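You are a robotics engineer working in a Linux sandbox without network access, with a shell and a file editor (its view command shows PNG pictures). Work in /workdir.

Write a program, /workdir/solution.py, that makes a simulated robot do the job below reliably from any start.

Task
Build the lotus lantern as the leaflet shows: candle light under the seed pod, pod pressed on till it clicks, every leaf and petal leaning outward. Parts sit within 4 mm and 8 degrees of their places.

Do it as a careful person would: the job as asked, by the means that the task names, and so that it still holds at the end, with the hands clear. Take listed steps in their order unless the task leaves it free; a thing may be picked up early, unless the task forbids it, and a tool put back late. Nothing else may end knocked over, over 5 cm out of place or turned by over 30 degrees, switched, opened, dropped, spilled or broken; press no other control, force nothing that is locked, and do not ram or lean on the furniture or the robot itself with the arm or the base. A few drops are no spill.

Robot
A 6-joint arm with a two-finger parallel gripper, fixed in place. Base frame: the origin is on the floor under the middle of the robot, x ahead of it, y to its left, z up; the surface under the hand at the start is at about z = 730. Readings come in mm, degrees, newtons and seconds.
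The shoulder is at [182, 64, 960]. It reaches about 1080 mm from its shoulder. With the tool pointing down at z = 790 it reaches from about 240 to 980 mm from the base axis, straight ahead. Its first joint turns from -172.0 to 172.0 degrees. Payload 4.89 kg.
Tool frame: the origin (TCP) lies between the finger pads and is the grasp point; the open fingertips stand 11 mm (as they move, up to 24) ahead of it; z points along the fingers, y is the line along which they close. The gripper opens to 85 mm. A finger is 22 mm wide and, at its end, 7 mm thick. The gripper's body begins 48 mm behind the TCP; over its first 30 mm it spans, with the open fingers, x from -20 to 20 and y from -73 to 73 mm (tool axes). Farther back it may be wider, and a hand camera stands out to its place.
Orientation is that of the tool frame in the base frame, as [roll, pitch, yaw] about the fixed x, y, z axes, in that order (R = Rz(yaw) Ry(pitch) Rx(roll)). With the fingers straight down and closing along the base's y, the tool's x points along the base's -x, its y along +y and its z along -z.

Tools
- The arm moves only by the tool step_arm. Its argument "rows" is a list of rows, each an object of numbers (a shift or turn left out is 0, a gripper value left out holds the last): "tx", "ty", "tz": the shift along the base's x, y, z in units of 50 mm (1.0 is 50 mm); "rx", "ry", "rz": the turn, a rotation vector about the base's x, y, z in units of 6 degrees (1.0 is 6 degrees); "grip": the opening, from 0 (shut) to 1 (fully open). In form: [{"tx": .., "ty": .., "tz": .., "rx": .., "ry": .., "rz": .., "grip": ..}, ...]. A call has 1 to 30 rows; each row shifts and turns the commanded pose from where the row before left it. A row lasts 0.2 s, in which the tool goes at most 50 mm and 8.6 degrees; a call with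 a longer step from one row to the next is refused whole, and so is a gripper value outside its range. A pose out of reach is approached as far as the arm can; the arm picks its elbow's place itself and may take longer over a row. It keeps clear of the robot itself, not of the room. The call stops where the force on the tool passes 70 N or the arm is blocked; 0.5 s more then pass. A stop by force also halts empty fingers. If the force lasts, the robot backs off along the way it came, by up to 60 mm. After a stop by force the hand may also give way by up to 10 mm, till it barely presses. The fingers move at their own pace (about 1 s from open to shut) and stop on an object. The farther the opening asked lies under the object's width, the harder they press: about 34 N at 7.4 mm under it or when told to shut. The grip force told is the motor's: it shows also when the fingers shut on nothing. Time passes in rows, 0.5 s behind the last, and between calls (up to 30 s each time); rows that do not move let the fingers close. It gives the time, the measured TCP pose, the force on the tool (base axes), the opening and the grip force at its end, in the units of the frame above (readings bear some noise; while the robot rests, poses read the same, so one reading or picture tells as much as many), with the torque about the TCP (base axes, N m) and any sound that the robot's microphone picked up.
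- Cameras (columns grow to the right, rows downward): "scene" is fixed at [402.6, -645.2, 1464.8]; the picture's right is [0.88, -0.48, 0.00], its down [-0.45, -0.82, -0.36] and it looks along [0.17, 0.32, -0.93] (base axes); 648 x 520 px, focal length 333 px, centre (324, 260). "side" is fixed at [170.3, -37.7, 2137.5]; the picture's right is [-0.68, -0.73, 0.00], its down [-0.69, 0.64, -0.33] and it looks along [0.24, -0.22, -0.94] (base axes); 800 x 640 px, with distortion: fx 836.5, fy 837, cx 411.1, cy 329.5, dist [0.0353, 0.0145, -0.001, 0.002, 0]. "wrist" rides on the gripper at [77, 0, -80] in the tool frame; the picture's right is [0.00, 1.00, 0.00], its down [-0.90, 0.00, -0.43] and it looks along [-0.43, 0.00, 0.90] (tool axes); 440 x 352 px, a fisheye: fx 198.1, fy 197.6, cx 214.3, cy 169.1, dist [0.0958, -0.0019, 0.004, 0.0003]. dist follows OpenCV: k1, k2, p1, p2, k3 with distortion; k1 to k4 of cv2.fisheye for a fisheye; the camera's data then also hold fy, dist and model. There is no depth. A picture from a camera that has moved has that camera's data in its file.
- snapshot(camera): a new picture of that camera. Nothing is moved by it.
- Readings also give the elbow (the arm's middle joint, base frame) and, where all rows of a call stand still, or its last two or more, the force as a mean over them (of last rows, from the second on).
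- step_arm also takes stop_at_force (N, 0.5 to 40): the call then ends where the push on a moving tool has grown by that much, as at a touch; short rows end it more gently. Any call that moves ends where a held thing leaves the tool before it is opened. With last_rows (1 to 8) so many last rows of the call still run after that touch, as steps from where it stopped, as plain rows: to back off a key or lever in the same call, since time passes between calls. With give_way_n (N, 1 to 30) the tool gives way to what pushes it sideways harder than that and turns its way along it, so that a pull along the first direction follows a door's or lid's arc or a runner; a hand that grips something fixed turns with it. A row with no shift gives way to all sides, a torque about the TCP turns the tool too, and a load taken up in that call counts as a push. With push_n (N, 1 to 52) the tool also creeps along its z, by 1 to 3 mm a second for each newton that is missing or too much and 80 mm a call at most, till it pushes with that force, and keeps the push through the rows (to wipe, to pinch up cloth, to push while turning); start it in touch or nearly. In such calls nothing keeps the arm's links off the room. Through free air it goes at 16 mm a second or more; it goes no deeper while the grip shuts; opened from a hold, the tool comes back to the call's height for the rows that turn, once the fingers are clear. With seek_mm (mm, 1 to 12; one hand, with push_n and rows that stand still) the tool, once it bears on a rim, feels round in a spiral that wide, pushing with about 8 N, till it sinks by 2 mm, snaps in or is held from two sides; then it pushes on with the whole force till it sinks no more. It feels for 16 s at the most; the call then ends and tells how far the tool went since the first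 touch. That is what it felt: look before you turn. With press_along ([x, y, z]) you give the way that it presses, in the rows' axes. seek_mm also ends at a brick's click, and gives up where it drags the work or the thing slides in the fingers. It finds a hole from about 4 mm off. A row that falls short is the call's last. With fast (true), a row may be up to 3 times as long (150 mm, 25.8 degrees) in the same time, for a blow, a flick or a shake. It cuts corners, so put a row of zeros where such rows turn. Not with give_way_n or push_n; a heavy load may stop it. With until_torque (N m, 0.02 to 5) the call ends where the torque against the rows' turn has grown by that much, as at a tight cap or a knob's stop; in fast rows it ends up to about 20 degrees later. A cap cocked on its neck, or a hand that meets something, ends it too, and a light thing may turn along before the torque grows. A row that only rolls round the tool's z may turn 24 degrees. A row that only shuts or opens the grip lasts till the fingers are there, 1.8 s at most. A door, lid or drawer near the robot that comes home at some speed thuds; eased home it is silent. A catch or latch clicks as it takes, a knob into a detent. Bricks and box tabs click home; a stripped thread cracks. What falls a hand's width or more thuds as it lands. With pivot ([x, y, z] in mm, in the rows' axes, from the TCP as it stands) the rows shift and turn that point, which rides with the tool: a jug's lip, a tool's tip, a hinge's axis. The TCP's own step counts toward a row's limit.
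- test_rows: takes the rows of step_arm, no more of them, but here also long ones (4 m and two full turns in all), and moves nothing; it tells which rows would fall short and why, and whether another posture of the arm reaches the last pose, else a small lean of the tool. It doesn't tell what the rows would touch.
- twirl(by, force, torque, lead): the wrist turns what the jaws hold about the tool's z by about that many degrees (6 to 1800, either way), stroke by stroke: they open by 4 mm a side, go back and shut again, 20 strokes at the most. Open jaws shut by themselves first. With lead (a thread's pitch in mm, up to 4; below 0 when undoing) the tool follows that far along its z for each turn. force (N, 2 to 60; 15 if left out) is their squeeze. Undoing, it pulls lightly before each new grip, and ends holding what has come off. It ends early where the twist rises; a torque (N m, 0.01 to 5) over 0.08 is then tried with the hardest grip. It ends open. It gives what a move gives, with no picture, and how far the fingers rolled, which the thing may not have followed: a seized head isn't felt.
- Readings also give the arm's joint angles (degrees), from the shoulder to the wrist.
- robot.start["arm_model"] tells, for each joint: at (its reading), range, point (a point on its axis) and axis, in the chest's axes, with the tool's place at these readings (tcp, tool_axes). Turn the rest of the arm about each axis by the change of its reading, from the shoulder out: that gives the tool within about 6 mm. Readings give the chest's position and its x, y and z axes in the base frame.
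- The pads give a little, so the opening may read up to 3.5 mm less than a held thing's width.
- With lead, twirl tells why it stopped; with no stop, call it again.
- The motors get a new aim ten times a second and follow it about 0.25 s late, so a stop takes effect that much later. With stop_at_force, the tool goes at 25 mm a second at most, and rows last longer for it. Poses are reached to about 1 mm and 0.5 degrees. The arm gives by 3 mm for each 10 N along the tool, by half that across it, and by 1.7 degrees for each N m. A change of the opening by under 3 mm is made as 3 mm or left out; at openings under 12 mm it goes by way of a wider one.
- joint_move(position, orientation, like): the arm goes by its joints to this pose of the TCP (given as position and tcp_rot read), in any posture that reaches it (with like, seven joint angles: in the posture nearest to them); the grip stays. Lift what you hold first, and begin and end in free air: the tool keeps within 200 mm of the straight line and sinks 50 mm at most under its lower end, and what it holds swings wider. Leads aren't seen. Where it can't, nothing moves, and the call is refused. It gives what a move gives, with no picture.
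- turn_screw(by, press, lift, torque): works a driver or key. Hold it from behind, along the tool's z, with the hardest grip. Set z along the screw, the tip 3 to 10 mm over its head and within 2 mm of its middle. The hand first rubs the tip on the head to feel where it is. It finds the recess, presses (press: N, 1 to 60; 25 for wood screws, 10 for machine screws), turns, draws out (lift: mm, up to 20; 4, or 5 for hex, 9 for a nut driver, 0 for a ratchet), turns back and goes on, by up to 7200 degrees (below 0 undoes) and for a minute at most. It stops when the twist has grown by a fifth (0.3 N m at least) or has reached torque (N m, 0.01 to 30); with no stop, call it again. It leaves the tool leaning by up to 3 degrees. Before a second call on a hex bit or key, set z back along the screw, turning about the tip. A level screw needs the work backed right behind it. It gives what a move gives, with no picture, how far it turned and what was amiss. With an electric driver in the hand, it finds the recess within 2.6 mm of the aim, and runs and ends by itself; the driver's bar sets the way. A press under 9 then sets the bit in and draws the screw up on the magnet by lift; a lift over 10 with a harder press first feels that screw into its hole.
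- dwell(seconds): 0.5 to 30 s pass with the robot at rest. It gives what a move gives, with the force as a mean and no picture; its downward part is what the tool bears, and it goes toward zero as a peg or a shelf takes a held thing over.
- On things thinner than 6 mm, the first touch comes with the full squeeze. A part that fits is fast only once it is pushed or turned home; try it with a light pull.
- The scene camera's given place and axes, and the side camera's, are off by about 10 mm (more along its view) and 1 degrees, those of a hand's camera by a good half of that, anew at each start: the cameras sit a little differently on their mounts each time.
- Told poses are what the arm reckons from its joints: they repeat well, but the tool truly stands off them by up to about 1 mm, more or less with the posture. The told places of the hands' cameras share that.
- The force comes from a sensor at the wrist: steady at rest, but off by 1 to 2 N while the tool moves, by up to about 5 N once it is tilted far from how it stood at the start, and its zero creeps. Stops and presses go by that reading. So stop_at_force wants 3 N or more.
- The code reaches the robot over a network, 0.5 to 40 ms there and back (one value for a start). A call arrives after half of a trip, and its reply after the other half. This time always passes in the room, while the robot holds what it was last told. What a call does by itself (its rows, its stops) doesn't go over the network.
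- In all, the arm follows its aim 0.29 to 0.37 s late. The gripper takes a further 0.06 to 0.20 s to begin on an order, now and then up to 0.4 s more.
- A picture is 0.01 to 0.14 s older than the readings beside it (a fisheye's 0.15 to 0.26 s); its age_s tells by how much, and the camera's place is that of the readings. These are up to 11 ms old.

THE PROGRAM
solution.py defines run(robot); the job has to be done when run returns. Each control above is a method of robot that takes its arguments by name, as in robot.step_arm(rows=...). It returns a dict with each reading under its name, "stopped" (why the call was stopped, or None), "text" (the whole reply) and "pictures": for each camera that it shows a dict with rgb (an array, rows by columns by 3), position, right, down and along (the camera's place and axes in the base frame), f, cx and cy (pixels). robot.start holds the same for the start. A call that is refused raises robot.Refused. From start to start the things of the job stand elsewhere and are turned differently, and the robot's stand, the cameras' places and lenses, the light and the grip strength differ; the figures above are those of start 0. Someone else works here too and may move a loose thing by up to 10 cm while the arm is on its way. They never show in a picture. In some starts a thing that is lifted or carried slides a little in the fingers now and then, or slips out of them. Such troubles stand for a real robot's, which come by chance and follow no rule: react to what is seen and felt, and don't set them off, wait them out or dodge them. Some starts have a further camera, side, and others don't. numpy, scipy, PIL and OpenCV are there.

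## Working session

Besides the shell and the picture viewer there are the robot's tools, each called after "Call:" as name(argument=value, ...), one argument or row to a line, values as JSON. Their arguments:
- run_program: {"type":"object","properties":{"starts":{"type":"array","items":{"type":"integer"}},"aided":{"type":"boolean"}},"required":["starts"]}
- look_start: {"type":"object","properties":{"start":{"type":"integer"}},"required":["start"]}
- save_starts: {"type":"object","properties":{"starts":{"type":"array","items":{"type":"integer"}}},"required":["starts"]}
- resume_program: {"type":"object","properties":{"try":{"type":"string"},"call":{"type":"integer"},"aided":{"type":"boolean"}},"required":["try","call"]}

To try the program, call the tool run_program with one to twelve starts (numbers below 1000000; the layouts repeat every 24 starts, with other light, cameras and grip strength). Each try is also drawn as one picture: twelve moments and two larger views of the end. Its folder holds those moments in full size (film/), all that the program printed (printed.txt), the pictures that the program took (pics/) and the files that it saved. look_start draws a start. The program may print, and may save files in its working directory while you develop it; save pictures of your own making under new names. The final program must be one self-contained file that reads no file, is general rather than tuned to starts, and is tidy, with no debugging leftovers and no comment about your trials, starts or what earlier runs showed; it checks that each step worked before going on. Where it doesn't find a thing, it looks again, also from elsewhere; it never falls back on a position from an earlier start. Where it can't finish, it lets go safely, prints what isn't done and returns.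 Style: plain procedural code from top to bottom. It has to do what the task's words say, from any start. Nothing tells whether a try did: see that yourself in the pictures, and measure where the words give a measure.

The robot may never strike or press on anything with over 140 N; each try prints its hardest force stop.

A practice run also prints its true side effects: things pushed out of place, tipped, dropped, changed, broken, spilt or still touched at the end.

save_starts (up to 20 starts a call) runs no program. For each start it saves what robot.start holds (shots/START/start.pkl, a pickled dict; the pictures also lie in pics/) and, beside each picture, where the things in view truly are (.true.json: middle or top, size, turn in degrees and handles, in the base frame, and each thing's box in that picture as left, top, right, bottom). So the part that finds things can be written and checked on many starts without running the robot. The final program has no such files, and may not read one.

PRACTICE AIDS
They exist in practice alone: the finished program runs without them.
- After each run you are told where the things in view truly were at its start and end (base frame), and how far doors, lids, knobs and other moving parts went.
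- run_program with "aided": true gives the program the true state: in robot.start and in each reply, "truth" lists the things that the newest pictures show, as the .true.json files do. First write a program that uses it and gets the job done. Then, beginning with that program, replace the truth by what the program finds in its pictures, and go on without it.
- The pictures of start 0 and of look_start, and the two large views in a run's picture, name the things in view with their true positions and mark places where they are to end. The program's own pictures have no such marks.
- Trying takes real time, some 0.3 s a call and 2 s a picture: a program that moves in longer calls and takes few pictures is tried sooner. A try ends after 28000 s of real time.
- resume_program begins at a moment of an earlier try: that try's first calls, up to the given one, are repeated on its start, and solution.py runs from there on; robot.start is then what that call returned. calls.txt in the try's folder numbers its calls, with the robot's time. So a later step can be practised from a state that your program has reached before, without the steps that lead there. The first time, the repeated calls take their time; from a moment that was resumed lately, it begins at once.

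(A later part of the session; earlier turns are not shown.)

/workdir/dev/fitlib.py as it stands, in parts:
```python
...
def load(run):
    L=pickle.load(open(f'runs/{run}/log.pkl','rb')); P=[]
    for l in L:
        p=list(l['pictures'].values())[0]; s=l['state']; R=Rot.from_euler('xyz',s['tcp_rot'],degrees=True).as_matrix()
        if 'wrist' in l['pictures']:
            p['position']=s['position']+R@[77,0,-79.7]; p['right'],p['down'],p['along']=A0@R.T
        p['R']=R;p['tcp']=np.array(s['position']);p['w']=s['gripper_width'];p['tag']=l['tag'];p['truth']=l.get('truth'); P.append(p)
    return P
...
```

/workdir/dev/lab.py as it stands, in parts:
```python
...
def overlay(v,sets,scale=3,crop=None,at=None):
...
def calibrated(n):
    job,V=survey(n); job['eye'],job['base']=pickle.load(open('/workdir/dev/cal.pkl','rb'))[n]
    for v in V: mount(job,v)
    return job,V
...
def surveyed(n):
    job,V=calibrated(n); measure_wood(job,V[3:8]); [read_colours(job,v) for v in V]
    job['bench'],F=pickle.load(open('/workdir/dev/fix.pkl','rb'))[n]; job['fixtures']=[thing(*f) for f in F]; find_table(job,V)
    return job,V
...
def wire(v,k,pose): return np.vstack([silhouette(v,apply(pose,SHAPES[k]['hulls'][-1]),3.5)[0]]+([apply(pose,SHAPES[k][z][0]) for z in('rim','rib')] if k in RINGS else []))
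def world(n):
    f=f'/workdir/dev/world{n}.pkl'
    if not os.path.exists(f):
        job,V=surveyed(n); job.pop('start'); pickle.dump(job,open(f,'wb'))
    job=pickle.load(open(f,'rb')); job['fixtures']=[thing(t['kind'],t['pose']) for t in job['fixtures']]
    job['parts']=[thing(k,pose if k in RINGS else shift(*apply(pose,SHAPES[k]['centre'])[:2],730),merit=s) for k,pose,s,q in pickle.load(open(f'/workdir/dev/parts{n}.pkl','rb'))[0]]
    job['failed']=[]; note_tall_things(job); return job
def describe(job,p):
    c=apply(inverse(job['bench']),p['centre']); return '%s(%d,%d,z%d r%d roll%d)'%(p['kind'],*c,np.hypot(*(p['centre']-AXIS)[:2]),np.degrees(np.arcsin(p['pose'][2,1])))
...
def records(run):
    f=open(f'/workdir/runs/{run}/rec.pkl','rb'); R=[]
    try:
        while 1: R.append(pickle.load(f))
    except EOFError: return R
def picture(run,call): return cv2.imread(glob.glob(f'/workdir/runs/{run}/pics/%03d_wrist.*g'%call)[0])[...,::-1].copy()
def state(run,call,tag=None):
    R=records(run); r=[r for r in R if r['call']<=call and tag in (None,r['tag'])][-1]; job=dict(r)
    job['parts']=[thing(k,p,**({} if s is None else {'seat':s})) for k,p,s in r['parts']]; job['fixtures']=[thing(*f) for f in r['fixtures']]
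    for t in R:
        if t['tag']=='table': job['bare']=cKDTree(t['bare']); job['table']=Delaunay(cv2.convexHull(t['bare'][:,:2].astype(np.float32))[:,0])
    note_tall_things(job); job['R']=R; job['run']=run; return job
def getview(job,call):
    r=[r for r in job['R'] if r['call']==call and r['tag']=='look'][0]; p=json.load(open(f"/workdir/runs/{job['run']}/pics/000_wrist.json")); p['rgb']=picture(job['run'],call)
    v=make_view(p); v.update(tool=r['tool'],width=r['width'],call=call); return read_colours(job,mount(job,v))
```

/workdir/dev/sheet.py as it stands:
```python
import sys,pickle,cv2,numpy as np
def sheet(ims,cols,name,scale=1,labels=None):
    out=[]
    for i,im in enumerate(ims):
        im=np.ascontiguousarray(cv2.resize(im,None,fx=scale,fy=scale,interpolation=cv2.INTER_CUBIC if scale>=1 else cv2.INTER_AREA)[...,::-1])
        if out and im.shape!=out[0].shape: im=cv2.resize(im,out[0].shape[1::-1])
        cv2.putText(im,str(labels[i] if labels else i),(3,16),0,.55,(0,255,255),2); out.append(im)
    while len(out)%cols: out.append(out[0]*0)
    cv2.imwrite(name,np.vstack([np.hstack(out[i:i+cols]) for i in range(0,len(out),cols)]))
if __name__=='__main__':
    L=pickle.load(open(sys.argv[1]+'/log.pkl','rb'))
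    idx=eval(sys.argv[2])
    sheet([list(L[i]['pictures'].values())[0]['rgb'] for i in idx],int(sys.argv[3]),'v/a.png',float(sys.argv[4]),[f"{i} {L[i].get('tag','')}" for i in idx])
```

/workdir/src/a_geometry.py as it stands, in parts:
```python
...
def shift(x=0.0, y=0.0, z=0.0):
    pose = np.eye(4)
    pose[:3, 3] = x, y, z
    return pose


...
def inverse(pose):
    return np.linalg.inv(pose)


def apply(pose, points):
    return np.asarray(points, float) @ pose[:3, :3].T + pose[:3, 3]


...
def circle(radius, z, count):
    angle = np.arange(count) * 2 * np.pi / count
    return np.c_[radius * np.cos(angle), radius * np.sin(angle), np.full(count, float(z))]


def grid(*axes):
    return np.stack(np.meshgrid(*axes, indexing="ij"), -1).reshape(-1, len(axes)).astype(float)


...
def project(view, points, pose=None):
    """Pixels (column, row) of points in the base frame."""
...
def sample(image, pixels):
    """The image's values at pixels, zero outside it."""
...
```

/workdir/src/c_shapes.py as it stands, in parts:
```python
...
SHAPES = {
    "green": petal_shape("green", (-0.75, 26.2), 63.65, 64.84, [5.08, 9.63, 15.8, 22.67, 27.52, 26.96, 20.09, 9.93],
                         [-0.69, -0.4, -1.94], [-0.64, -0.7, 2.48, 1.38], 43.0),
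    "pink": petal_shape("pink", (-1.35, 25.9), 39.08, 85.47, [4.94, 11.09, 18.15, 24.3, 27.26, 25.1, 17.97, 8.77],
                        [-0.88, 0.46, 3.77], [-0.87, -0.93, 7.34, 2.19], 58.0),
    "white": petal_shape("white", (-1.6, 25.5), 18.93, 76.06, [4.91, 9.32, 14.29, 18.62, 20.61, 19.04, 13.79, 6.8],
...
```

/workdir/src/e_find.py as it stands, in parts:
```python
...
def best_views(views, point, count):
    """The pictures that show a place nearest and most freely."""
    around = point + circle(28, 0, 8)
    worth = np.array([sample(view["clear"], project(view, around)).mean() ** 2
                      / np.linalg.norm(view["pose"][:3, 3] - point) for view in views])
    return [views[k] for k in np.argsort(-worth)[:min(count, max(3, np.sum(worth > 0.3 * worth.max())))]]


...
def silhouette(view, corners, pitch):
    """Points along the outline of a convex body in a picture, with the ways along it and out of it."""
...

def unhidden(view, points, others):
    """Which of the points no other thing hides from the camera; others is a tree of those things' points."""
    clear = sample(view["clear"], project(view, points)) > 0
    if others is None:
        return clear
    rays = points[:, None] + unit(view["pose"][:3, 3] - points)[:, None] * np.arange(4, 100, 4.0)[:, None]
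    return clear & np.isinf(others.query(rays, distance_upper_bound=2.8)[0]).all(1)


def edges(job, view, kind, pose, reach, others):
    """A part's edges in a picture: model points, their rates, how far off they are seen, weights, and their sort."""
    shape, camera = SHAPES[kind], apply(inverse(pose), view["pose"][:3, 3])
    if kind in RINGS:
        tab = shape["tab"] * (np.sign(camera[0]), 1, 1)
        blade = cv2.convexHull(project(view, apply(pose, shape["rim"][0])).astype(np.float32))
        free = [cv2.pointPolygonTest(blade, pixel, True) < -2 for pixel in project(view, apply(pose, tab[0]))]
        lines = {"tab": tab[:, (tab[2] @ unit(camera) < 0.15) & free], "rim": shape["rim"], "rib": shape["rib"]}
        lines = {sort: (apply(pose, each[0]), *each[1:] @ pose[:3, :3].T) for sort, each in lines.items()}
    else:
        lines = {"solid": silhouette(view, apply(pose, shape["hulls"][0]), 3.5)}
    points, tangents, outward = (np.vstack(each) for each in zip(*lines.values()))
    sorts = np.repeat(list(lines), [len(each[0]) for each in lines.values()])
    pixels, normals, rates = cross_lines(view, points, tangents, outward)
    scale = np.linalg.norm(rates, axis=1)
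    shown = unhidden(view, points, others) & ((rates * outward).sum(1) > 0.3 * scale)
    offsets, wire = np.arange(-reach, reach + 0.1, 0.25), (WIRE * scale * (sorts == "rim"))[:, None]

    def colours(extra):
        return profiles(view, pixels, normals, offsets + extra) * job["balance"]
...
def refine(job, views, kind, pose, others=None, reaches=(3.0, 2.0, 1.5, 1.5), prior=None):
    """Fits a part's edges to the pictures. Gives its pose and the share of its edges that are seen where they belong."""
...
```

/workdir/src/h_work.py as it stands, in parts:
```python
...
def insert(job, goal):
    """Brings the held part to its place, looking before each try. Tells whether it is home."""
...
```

```bash
cd /workdir && cat > dev/show.py <<'E'
from lab import *
# show.py run calls scale cols [wire]
run=sys.argv[1]; calls=eval(sys.argv[2]); sc=float(sys.argv[3]); ims=[]
for c in calls:
    job=state(run,c); c=[r['call'] for r in job['R'] if r['tag']=='look' and r['call']<=c][-1]; v=getview(job,c); S=[]
    if len(sys.argv)>5:
        S=[(wire(v,p['kind'],p['pose']),(0,0,255)) for p in job['parts'] if 'seat' not in p or sys.argv[5]=='all']
        if job['load']: S.append((wire(v,job['load'][0],v['tool']@job['load'][1]),(255,0,0)))
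    ims.append(overlay(v,S,sc))
sheet(ims,int(sys.argv[4]),'v/a.png',1,calls)
E
python3 dev/show.py 009_start2 "[863,865,867,869]" 1.5 2; python3 - <<'E'
import sys; sys.path.insert(0,'/workdir/dev')
from lab import *
for n in range(24):
    job=world(n); B=inverse(job['bench'])
    print(n,[describe(job,p)+' t%d'%np.degrees(np.arccos(p['pose'][2,2])) for p in job['parts'] if p['pose'][2,0]>0.1 or apply(B,p['centre'])[1]>345],(B@job['fixtures'][1]['pose'])[:2,3].round())
E
```

```text
0 ['pod(83,364,z29 r655 roll0) t0'] [196. 646.]
1 ['candle(-140,357,z13 r442 roll0) t0', 'pink(187,352,z9 r769 roll0) t58'] [196. 646.]
2 ['pink(230,347,z9 r906 roll0) t58'] [195. 578.]
3 ['pod(1,345,z28 r571 roll0) t0'] [195. 637.]
4 ['white(-192,-53,z6 r541 roll0) t108'] [209. 633.]
5 [] [200. 612.]
6 [] [199. 631.]
7 ['candle(-49,354,z13 r560 roll0) t0', 'pod(102,348,z29 r713 roll0) t0'] [209. 626.]
8 ['candle(172,359,z13 r742 roll0) t0', 'pod(-98,354,z29 r472 roll0) t0', 'pink(74,356,z8 r644 roll0) t58'] [198. 645.]
9 ['candle(-54,350,z13 r566 roll0) t0', 'pod(-233,348,z29 r387 roll0) t0'] [197. 627.]
10 ['candle(117,348,z13 r736 roll0) t0', 'pod(174,347,z29 r793 roll0) t0'] [198. 632.]
11 [] [203. 651.]
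12 [] [212. 639.]
13 ['pod(59,364,z29 r692 roll0) t0', 'pink(243,347,z8 r873 roll0) t57'] [185. 631.]
14 [] [197. 627.]
15 [] [196. 634.]
16 ['pod(-17,345,z30 r654 roll0) t0'] [199. 629.]
17 ['pod(69,360,z29 r642 roll0) t0'] [200. 628.]
18 [] [198. 646.]
19 ['pod(-217,353,z29 r452 roll0) t0', 'pink(101,362,z9 r771 roll0) t57'] [199. 647.]
20 ['pod(71,350,z29 r689 roll0) t0'] [201. 626.]
21 ['pod(47,363,z29 r621 roll0) t0'] [196. 635.]
22 ['pink(33,362,z9 r616 roll0) t57'] [207. 642.]
23 ['pod(80,358,z30 r756 roll0) t0'] [193. 645.]Traceback (most recent call last):
  File "/workdir/dev/show.py", line 5, in <module>
    job=state(run,c); c=[r['call'] for r in job['R'] if r['tag']=='look' and r['call']<=c][-1]; v=getview(job,c); S=[]
                                                                                                  ~~~~~~~^^^^^^^
  File "/workdir/dev/lab.py", line 71, in getview
    r=[r for r in job['R'] if r['call']==call and r['tag']=='look'][0]; p=json.load(open(f"/workdir/runs/{job['run']}/pics/000_wrist.json")); p['rgb']=picture(job['run'],call)
                                                                                                                                                       ~~~~~~~^^^^^^^^^^^^^^^^^
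  File "/workdir/dev/lab.py", line 63, in picture
    def picture(run,call): return cv2.imread(glob.glob(f'/workdir/runs/{run}/pics/%03d_wrist.*g'%call)[0])[...,::-1].copy()
                                             ~~~~~~~~~~~~~~~~~~~~~~~~~~~~~~~~~~~~~~~~~~~~~~~~~~~~~~~~~^^^
IndexError: list index out of range
```

View /workdir/v/a.png

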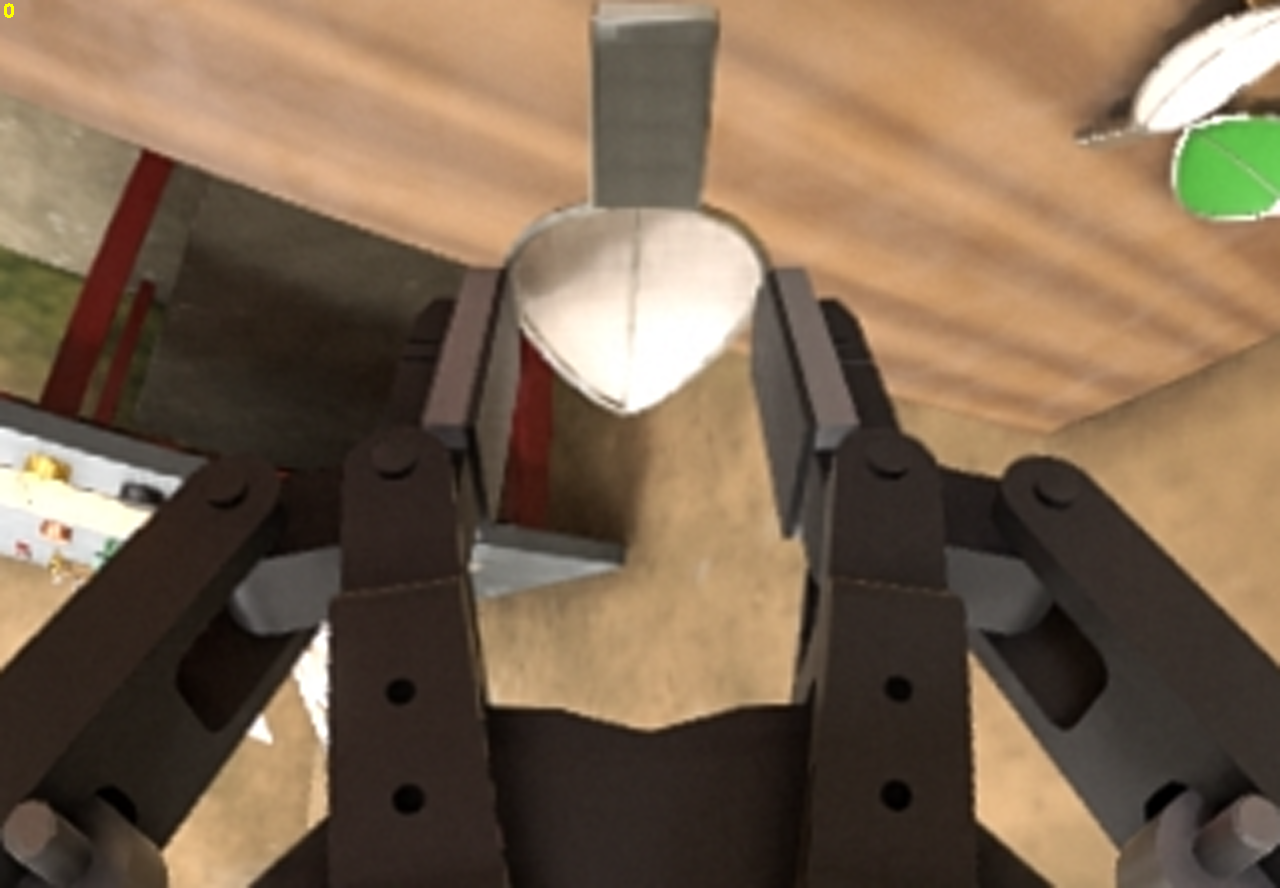

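```bash
cd /workdir && python3 - <<'E'
import sys; sys.path.insert(0,'/workdir/dev')
from lab import *
for run in ('009_start0','009_start2'):
    a=[r['call'] for r in records(run) if r['tag']=='look']; b=sorted(int(os.path.basename(f).split('_')[0]) for f in glob.glob(f'runs/{run}/pics/*wrist.png'))[1:]
    print(len(a),len(b),[(x,y) for x,y in zip(a,b) if x!=y][:5],a[-3:],b[-3:])
E
tail -2 runs/009_start2/calls.txt
```

```text
291 291 [(6, 7), (8, 9), (10, 12), (12, 14), (14, 16)] [1017, 1019, 1021] [1080, 1082, 1084]
504 504 [(6, 7), (8, 9), (10, 12), (12, 14), (14, 16)] [1830, 1832, 1834] [1904, 1906, 1908]
1833 2669.4 s step_arm
1834 2669.4 s snapshot
```

```bash
cd /workdir && python3 - <<'E'
p='dev/lab.py'; s=open(p).read()
a=s.index('def picture(run'); b=s.index('def state')
s=s[:a]+'''import functools; records=functools.cache(records)
def picture(run,call):
    F=sorted(glob.glob(f'/workdir/runs/{run}/pics/*_wrist.png'),key=lambda f:int(os.path.basename(f).split('_')[0])); C=[r['call'] for r in records(run) if r['tag']=='look']
    return cv2.imread(F[C.index(call)-len(C)])[...,::-1].copy()
'''+s[b:]
open(p,'w').write(s)
E
python3 dev/show.py 009_start2 "[863,865,867,869]" 1.3 2
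```

```text
(no output)
```

View /workdir/v/a.png

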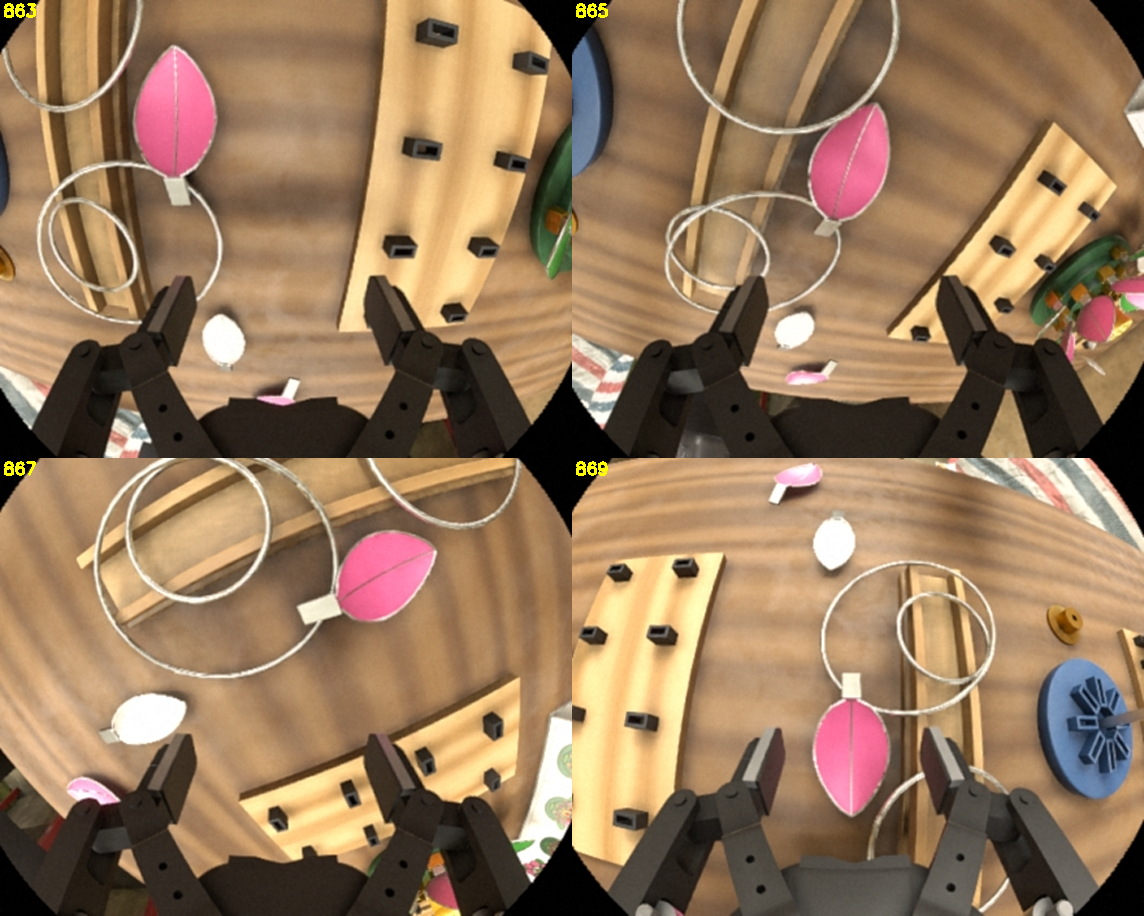

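```bash
cd /workdir && cat > dev/t25.py <<'E'
from lab import *
ims=[]; N=[0,1,2,5,8,9,13,19,22,11,16,21]
for n in N:
    job,V=calibrated(n); B=pickle.load(open('dev/fix.pkl','rb'))[n][0]
    xs,ys=np.arange(-260,260,1.2),np.arange(290,560,1.2); G=apply(B,grid(xs,ys,[14])).reshape(len(xs),len(ys),3)
    v=V[12]; im=sample(v['rgb'],project(v,G)); m=sample(v['clear'],project(v,G))==0; im[m]=sample(V[19]['rgb'],project(V[19],G))[m]
    im=np.ascontiguousarray(im.transpose(1,0,2)[::-1])
    for y in (350,400,450,500): im[int((560-y)/1.2),::6]=(0,0,255)
    for x in (-200,-100,0,100,200): im[::6,int((x+260)/1.2)]=(0,0,255)
    ims.append(im)
sheet(ims,3,'v/a.png',1,N)
E
python3 dev/t25.py
```

```text
(no output)
```

View /workdir/v/a.png

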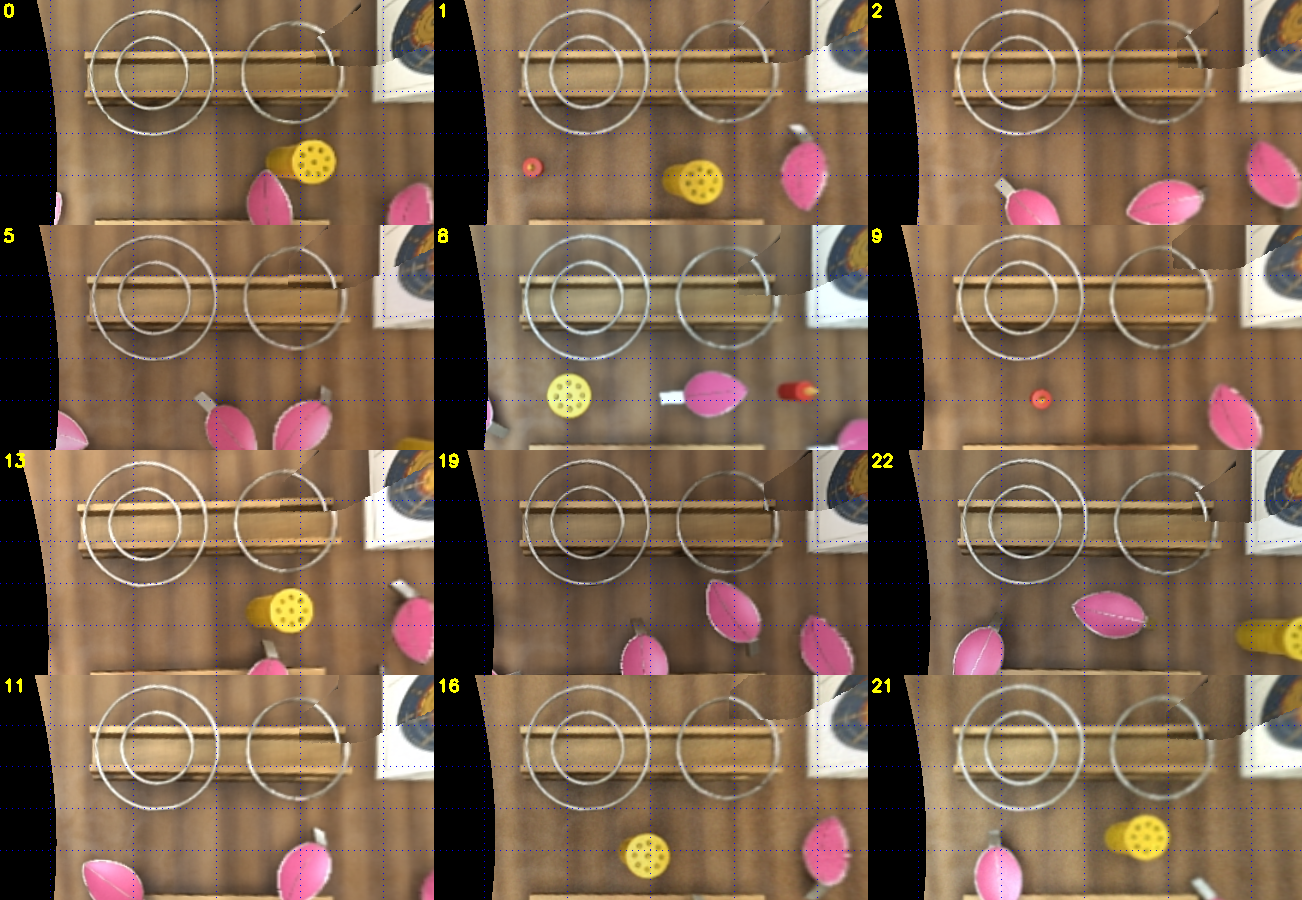

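```bash
cd /workdir && cat > dev/hand.py <<'E'
from lab import *
ims=[]; lab=[]
for a in sys.argv[3:]:
  run,calls=a.split(':')
  for c in map(int,calls.split(',')):
    job=state(run,c); v=getview(job,c); k,h=job['load']; W=wire(v,k,v['tool']@h)
    ims.append(overlay(v,[(W[::2],(255,0,0))],float(sys.argv[1]),(320,400))); lab.append(c)
sheet(ims,int(sys.argv[2]),'v/a.png',1,lab)
E
python3 dev/hand.py 2.2 4 009_start0:732,734,736,743 009_start2:1561,1563,1565,1570
```

```text
(no output)
```

View /workdir/v/a.png

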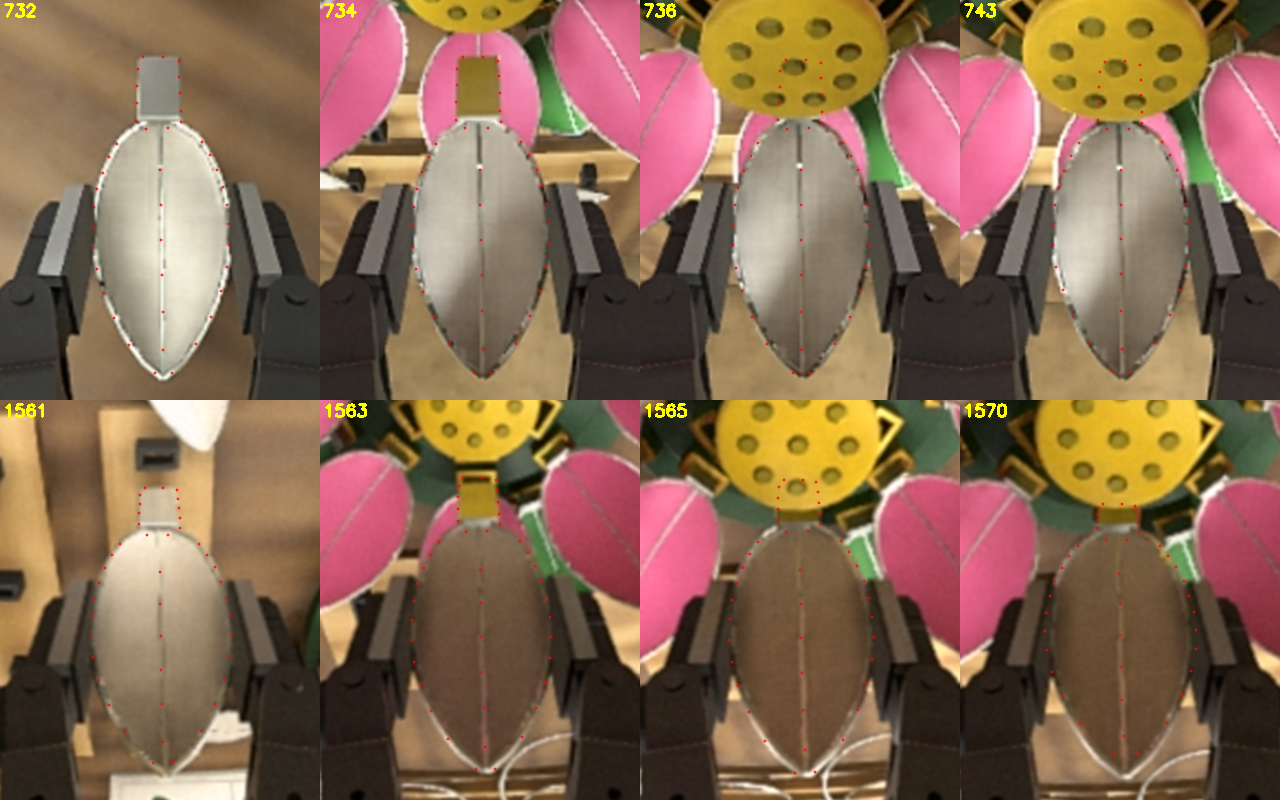

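```bash
cd /workdir && cat > dev/t26.py <<'E'
from lab import *
ims=[]
for run in ('009_start0','009_start2'):
    for kind,call in (('pod',80),('candle',46)):
        job=state(run,call,'update'); V=[getview(job,c) for c in job['views']]; p=[p for p in job['parts'] if p['kind']==kind][0]
        P=shift(*p['centre'][:2],job['base'][2,3]); print(kind,p['pose'][2,3]-P[2,3])
        for v in V[:2 if kind=='pod' else 1]: ims.append(overlay(v,[(wire(v,kind,P),(255,0,0))],4,(320,400)))
    job=state(run,88); v=getview(job,88); ims.append(overlay(v,[(wire(v,'pod',v['tool']@job['load'][1]),(255,0,0))],3,(320,400)))
sheet(ims,4,'v/a.png',1)
from scipy.optimize import minimize
for n in (0,5,13):
    job,V=surveyed(n); B=job['bench']; out=[]
    for x,r in ((-75,70),(-75,41),(85,57)):
        W=best_views(V,apply(B,(x,468,25)),4)
        M=[cv2.GaussianBlur(v['maps']['pale'].astype(np.float32),(0,0),1.2) for v in W]
        f=lambda q:-np.mean([sample(m,project(v,apply(B,circle(q[3],0,60)+q[:3]))).mean() for v,m in zip(W,M)])
        G=grid(x+np.arange(-12,13,4),np.arange(456,480,4),[15,25,35],[r]); q=min(G,key=f); o=minimize(f,q,method='Nelder-Mead',options=dict(initial_simplex=q+np.vstack([np.zeros(4),np.eye(4)*2]))); out+=[o.x,round(o.fun)]
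    print(n,*out)
E
python3 dev/t26.py
```

```text
pod -2.2627989512953945
candle 0.31163616832770913
pod -1.256102905604621
candle 0.3818983331079835
0 [-79.19 464.85  31.77  68.78] -17 [-79.31 464.61  31.86  39.85] -12 [ 78.69 465.04  32.08  55.77] -5
5 [-76.79 464.63  32.43  68.72] -23 [-76.87 464.27  32.64  39.77] -16 [ 81.36 465.05  31.56  55.83] -8
13 [-87.71 463.06  31.87  68.66] -16 [-87.69 463.02  31.77  39.85] -6 [ 70.69 466.8   31.32  55.81] 5
```

View /workdir/v/a.png

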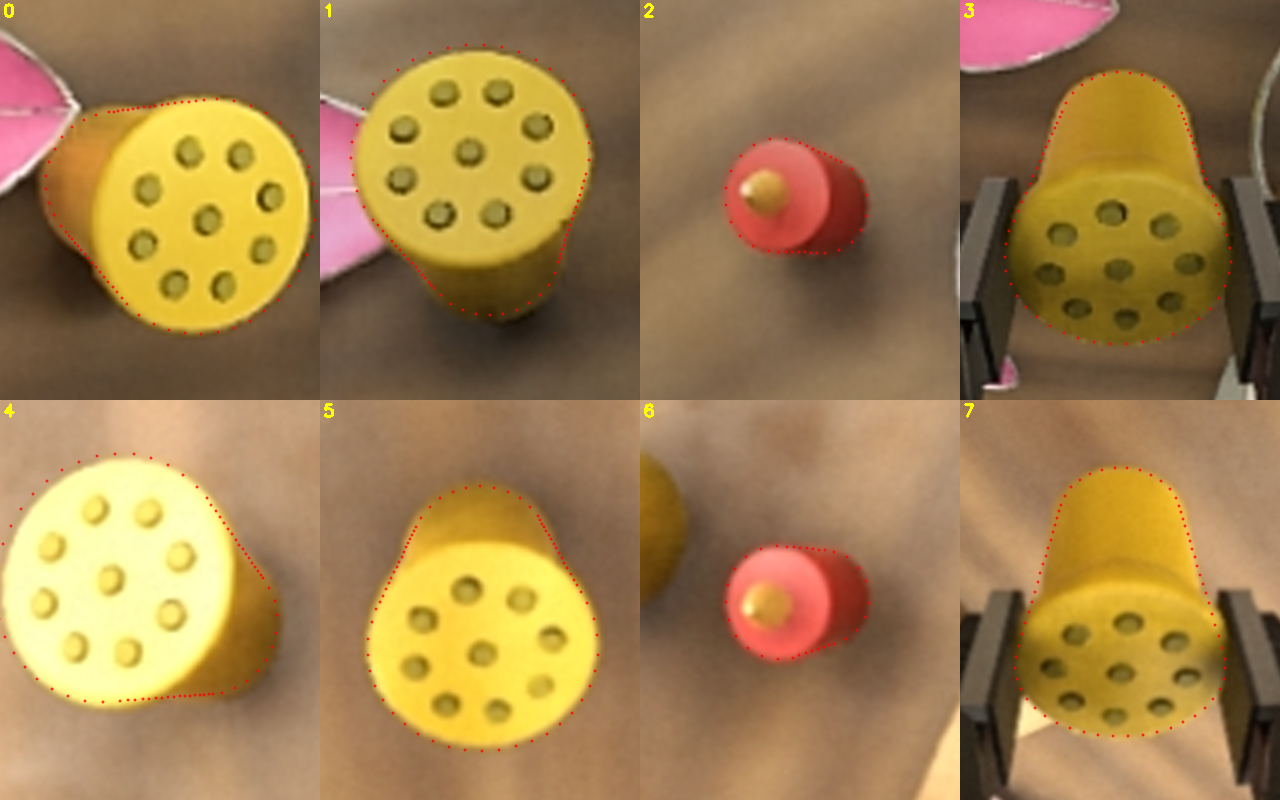

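```bash
cd /workdir && python3 - <<'E'
p='src/e_find.py'; s=open(p).read()
s=s.replace('''def unhidden(view''','''def beside(view, points, corners, margin):
    """Which of the points show outside a convex body's outline, by some pixels."""
    outline = cv2.convexHull(project(view, corners).astype(np.float32))
    return np.array([cv2.pointPolygonTest(outline, pixel, True) < -margin for pixel in project(view, points)], bool)


def unhidden(view''')
s=s.replace('''        blade = cv2.convexHull(project(view, apply(pose, shape["rim"][0])).astype(np.float32))
        free = [cv2.pointPolygonTest(blade, pixel, True) < -2 for pixel in project(view, apply(pose, tab[0]))]
''','''        free = beside(view, apply(pose, tab[0]), apply(pose, shape["rim"][0]), 2)
''')
s=s.replace('''        lines = {"solid": silhouette(view, apply(pose, shape["hulls"][0]), 3.5)}
''','''        hulls = [apply(pose, hull) for hull in shape["hulls"]]
        outlines = [np.array(silhouette(view, hull, 3.5)) for hull in hulls]
        lines = {"solid": np.hstack([each[:, beside(view, each[0], other, 1)] for each, other in zip(outlines, hulls[::-1])])}
''')
open(p,'w').write(s)
E
cat > dev/t27.py <<'E'
from lab import *
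for kind,q in (('pod',np.array([18,18.5,50,22.2,56.])),('candle',np.array([10.8,11,26,3,40.]))):
  S=[]
  for run in ('009_start0','009_start1','009_start2'):
    job=state(run,80 if kind=='pod' else 46,'update'); V=[getview(job,c) for c in job['views']]; p=[p for p in job['parts'] if p['kind']==kind][0]
    V.append(getview(job,job['call']+2)); S.append([job,V,shift(*p['centre'][:2],job['base'][2,3])])
  def setq(q): SHAPES[kind]['hulls']=[np.vstack([circle(q[0],0,36),circle(q[1],q[2],36)]),np.vstack([circle(q[3],q[2],36),circle(q[3],q[4],36)])]
  def cost(q):
    setq(q); c=[]
    for s in S:
        P,_=refine(s[0],s[1],kind,s[2],prior=np.diag([.1,.1,999,999,999,999]),reaches=(3.,2.))
        for v in s[1]:
            _,_,m,w,_=edges(s[0],v,kind,P,3.,None); c.append(np.log1p((m[w>.5]/.4)**2))
    return np.concatenate(c).mean()
  from scipy.optimize import minimize
  o=minimize(cost,q,method='Nelder-Mead',options=dict(maxfev=150,initial_simplex=q+np.vstack([np.zeros(5),np.diag([.5,.5,2,.5,1])]))); print(kind,o.x,o.fun,cost(q))
E
python3 dev/t27.py; grep -h "press" runs/006_start192/out.txt | cut -c1-110
```

```text
pod [18.49 18.51 49.02 22.38 55.85] 0.7778856125309509 0.8922315541899418
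candle [10.68 11.31 25.89  2.82 40.35] 0.3470789715329018 0.48456392410249344
press 17.9 [629.7, -330.6, 826.2] [180.0, 0.1, 120.1] err [-0.2 -0.6 -0.3] [0.9  0.34 0.22] [-0.06, 0.03, 0.0]
press 19.1 [629.3, -330.5, 826.1] [179.8, 0.3, 120.1] err [-0.6 -0.5  1.1] [ 2.63 -0.01  1.78] [-0.07, -0.1, 0
press 20.4 [629.6, -330.6, 826.0] [179.9, 0.2, 120.1] err [-0.3 -0.6  2.5] [0.78 0.64 4.68] [-0.03, -0.02, 0.0
press 21.6 [629.8, -330.8, 825.8] [180.0, 0.2, 120.1] err [-0.1 -0.8  3.8] [-0.18  1.17  8.72] [0.02, 0.04, 0.
press 22.9 [629.6, -330.9, 825.8] [179.8, 0.3, 120.1] err [-0.3 -0.9  5.3] [ 1.23  0.96 11.05] [-0.02, -0.03, 
press 24.2 [629.9, -330.2, 824.7] [179.9, 0.3, 120.1] err [ 0.  -0.2  5.7] [ 2.44  1.83 12.6 ] [-0.06, 0.06, 0
press 25.4 [629.9, -330.2, 824.6] [179.9, 0.3, 120.1] err [ 0.  -0.2  7.1] [ 1.29  2.   15.49] [-0.08, 0.08, 0
press 26.7 [629.9, -330.2, 824.6] [179.9, 0.4, 120.1] err [ 0.  -0.2  8.6] [ 0.8   2.37 17.72] [-0.04, 0.09, 0
press 27.9 [629.9, -330.2, 824.6] [179.9, 0.4, 120.2] err [ 0.  -0.2 10.1] [-2.000e-02  3.170e+00  2.207e+01] 
press 29.2 [629.9, -330.2, 824.6] [179.9, 0.5, 120.2] err [ 0.  -0.2 11.6] [-0.46  3.53 24.27] [-0.05, 0.11, 0
press 30.4 [629.9, -330.2, 824.6] [179.9, 0.5, 120.2] err [ 0.  -0.2 13.1] [-1.32  4.31 28.59] [-0.05, 0.1, 0.
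press 31.7 [630.0, -330.2, 824.6] [179.9, 0.6, 120.2] err [ 0.1 -0.2 14.6] [-1.85  4.64 30.8 ] [-0.01, 0.12, 0
```

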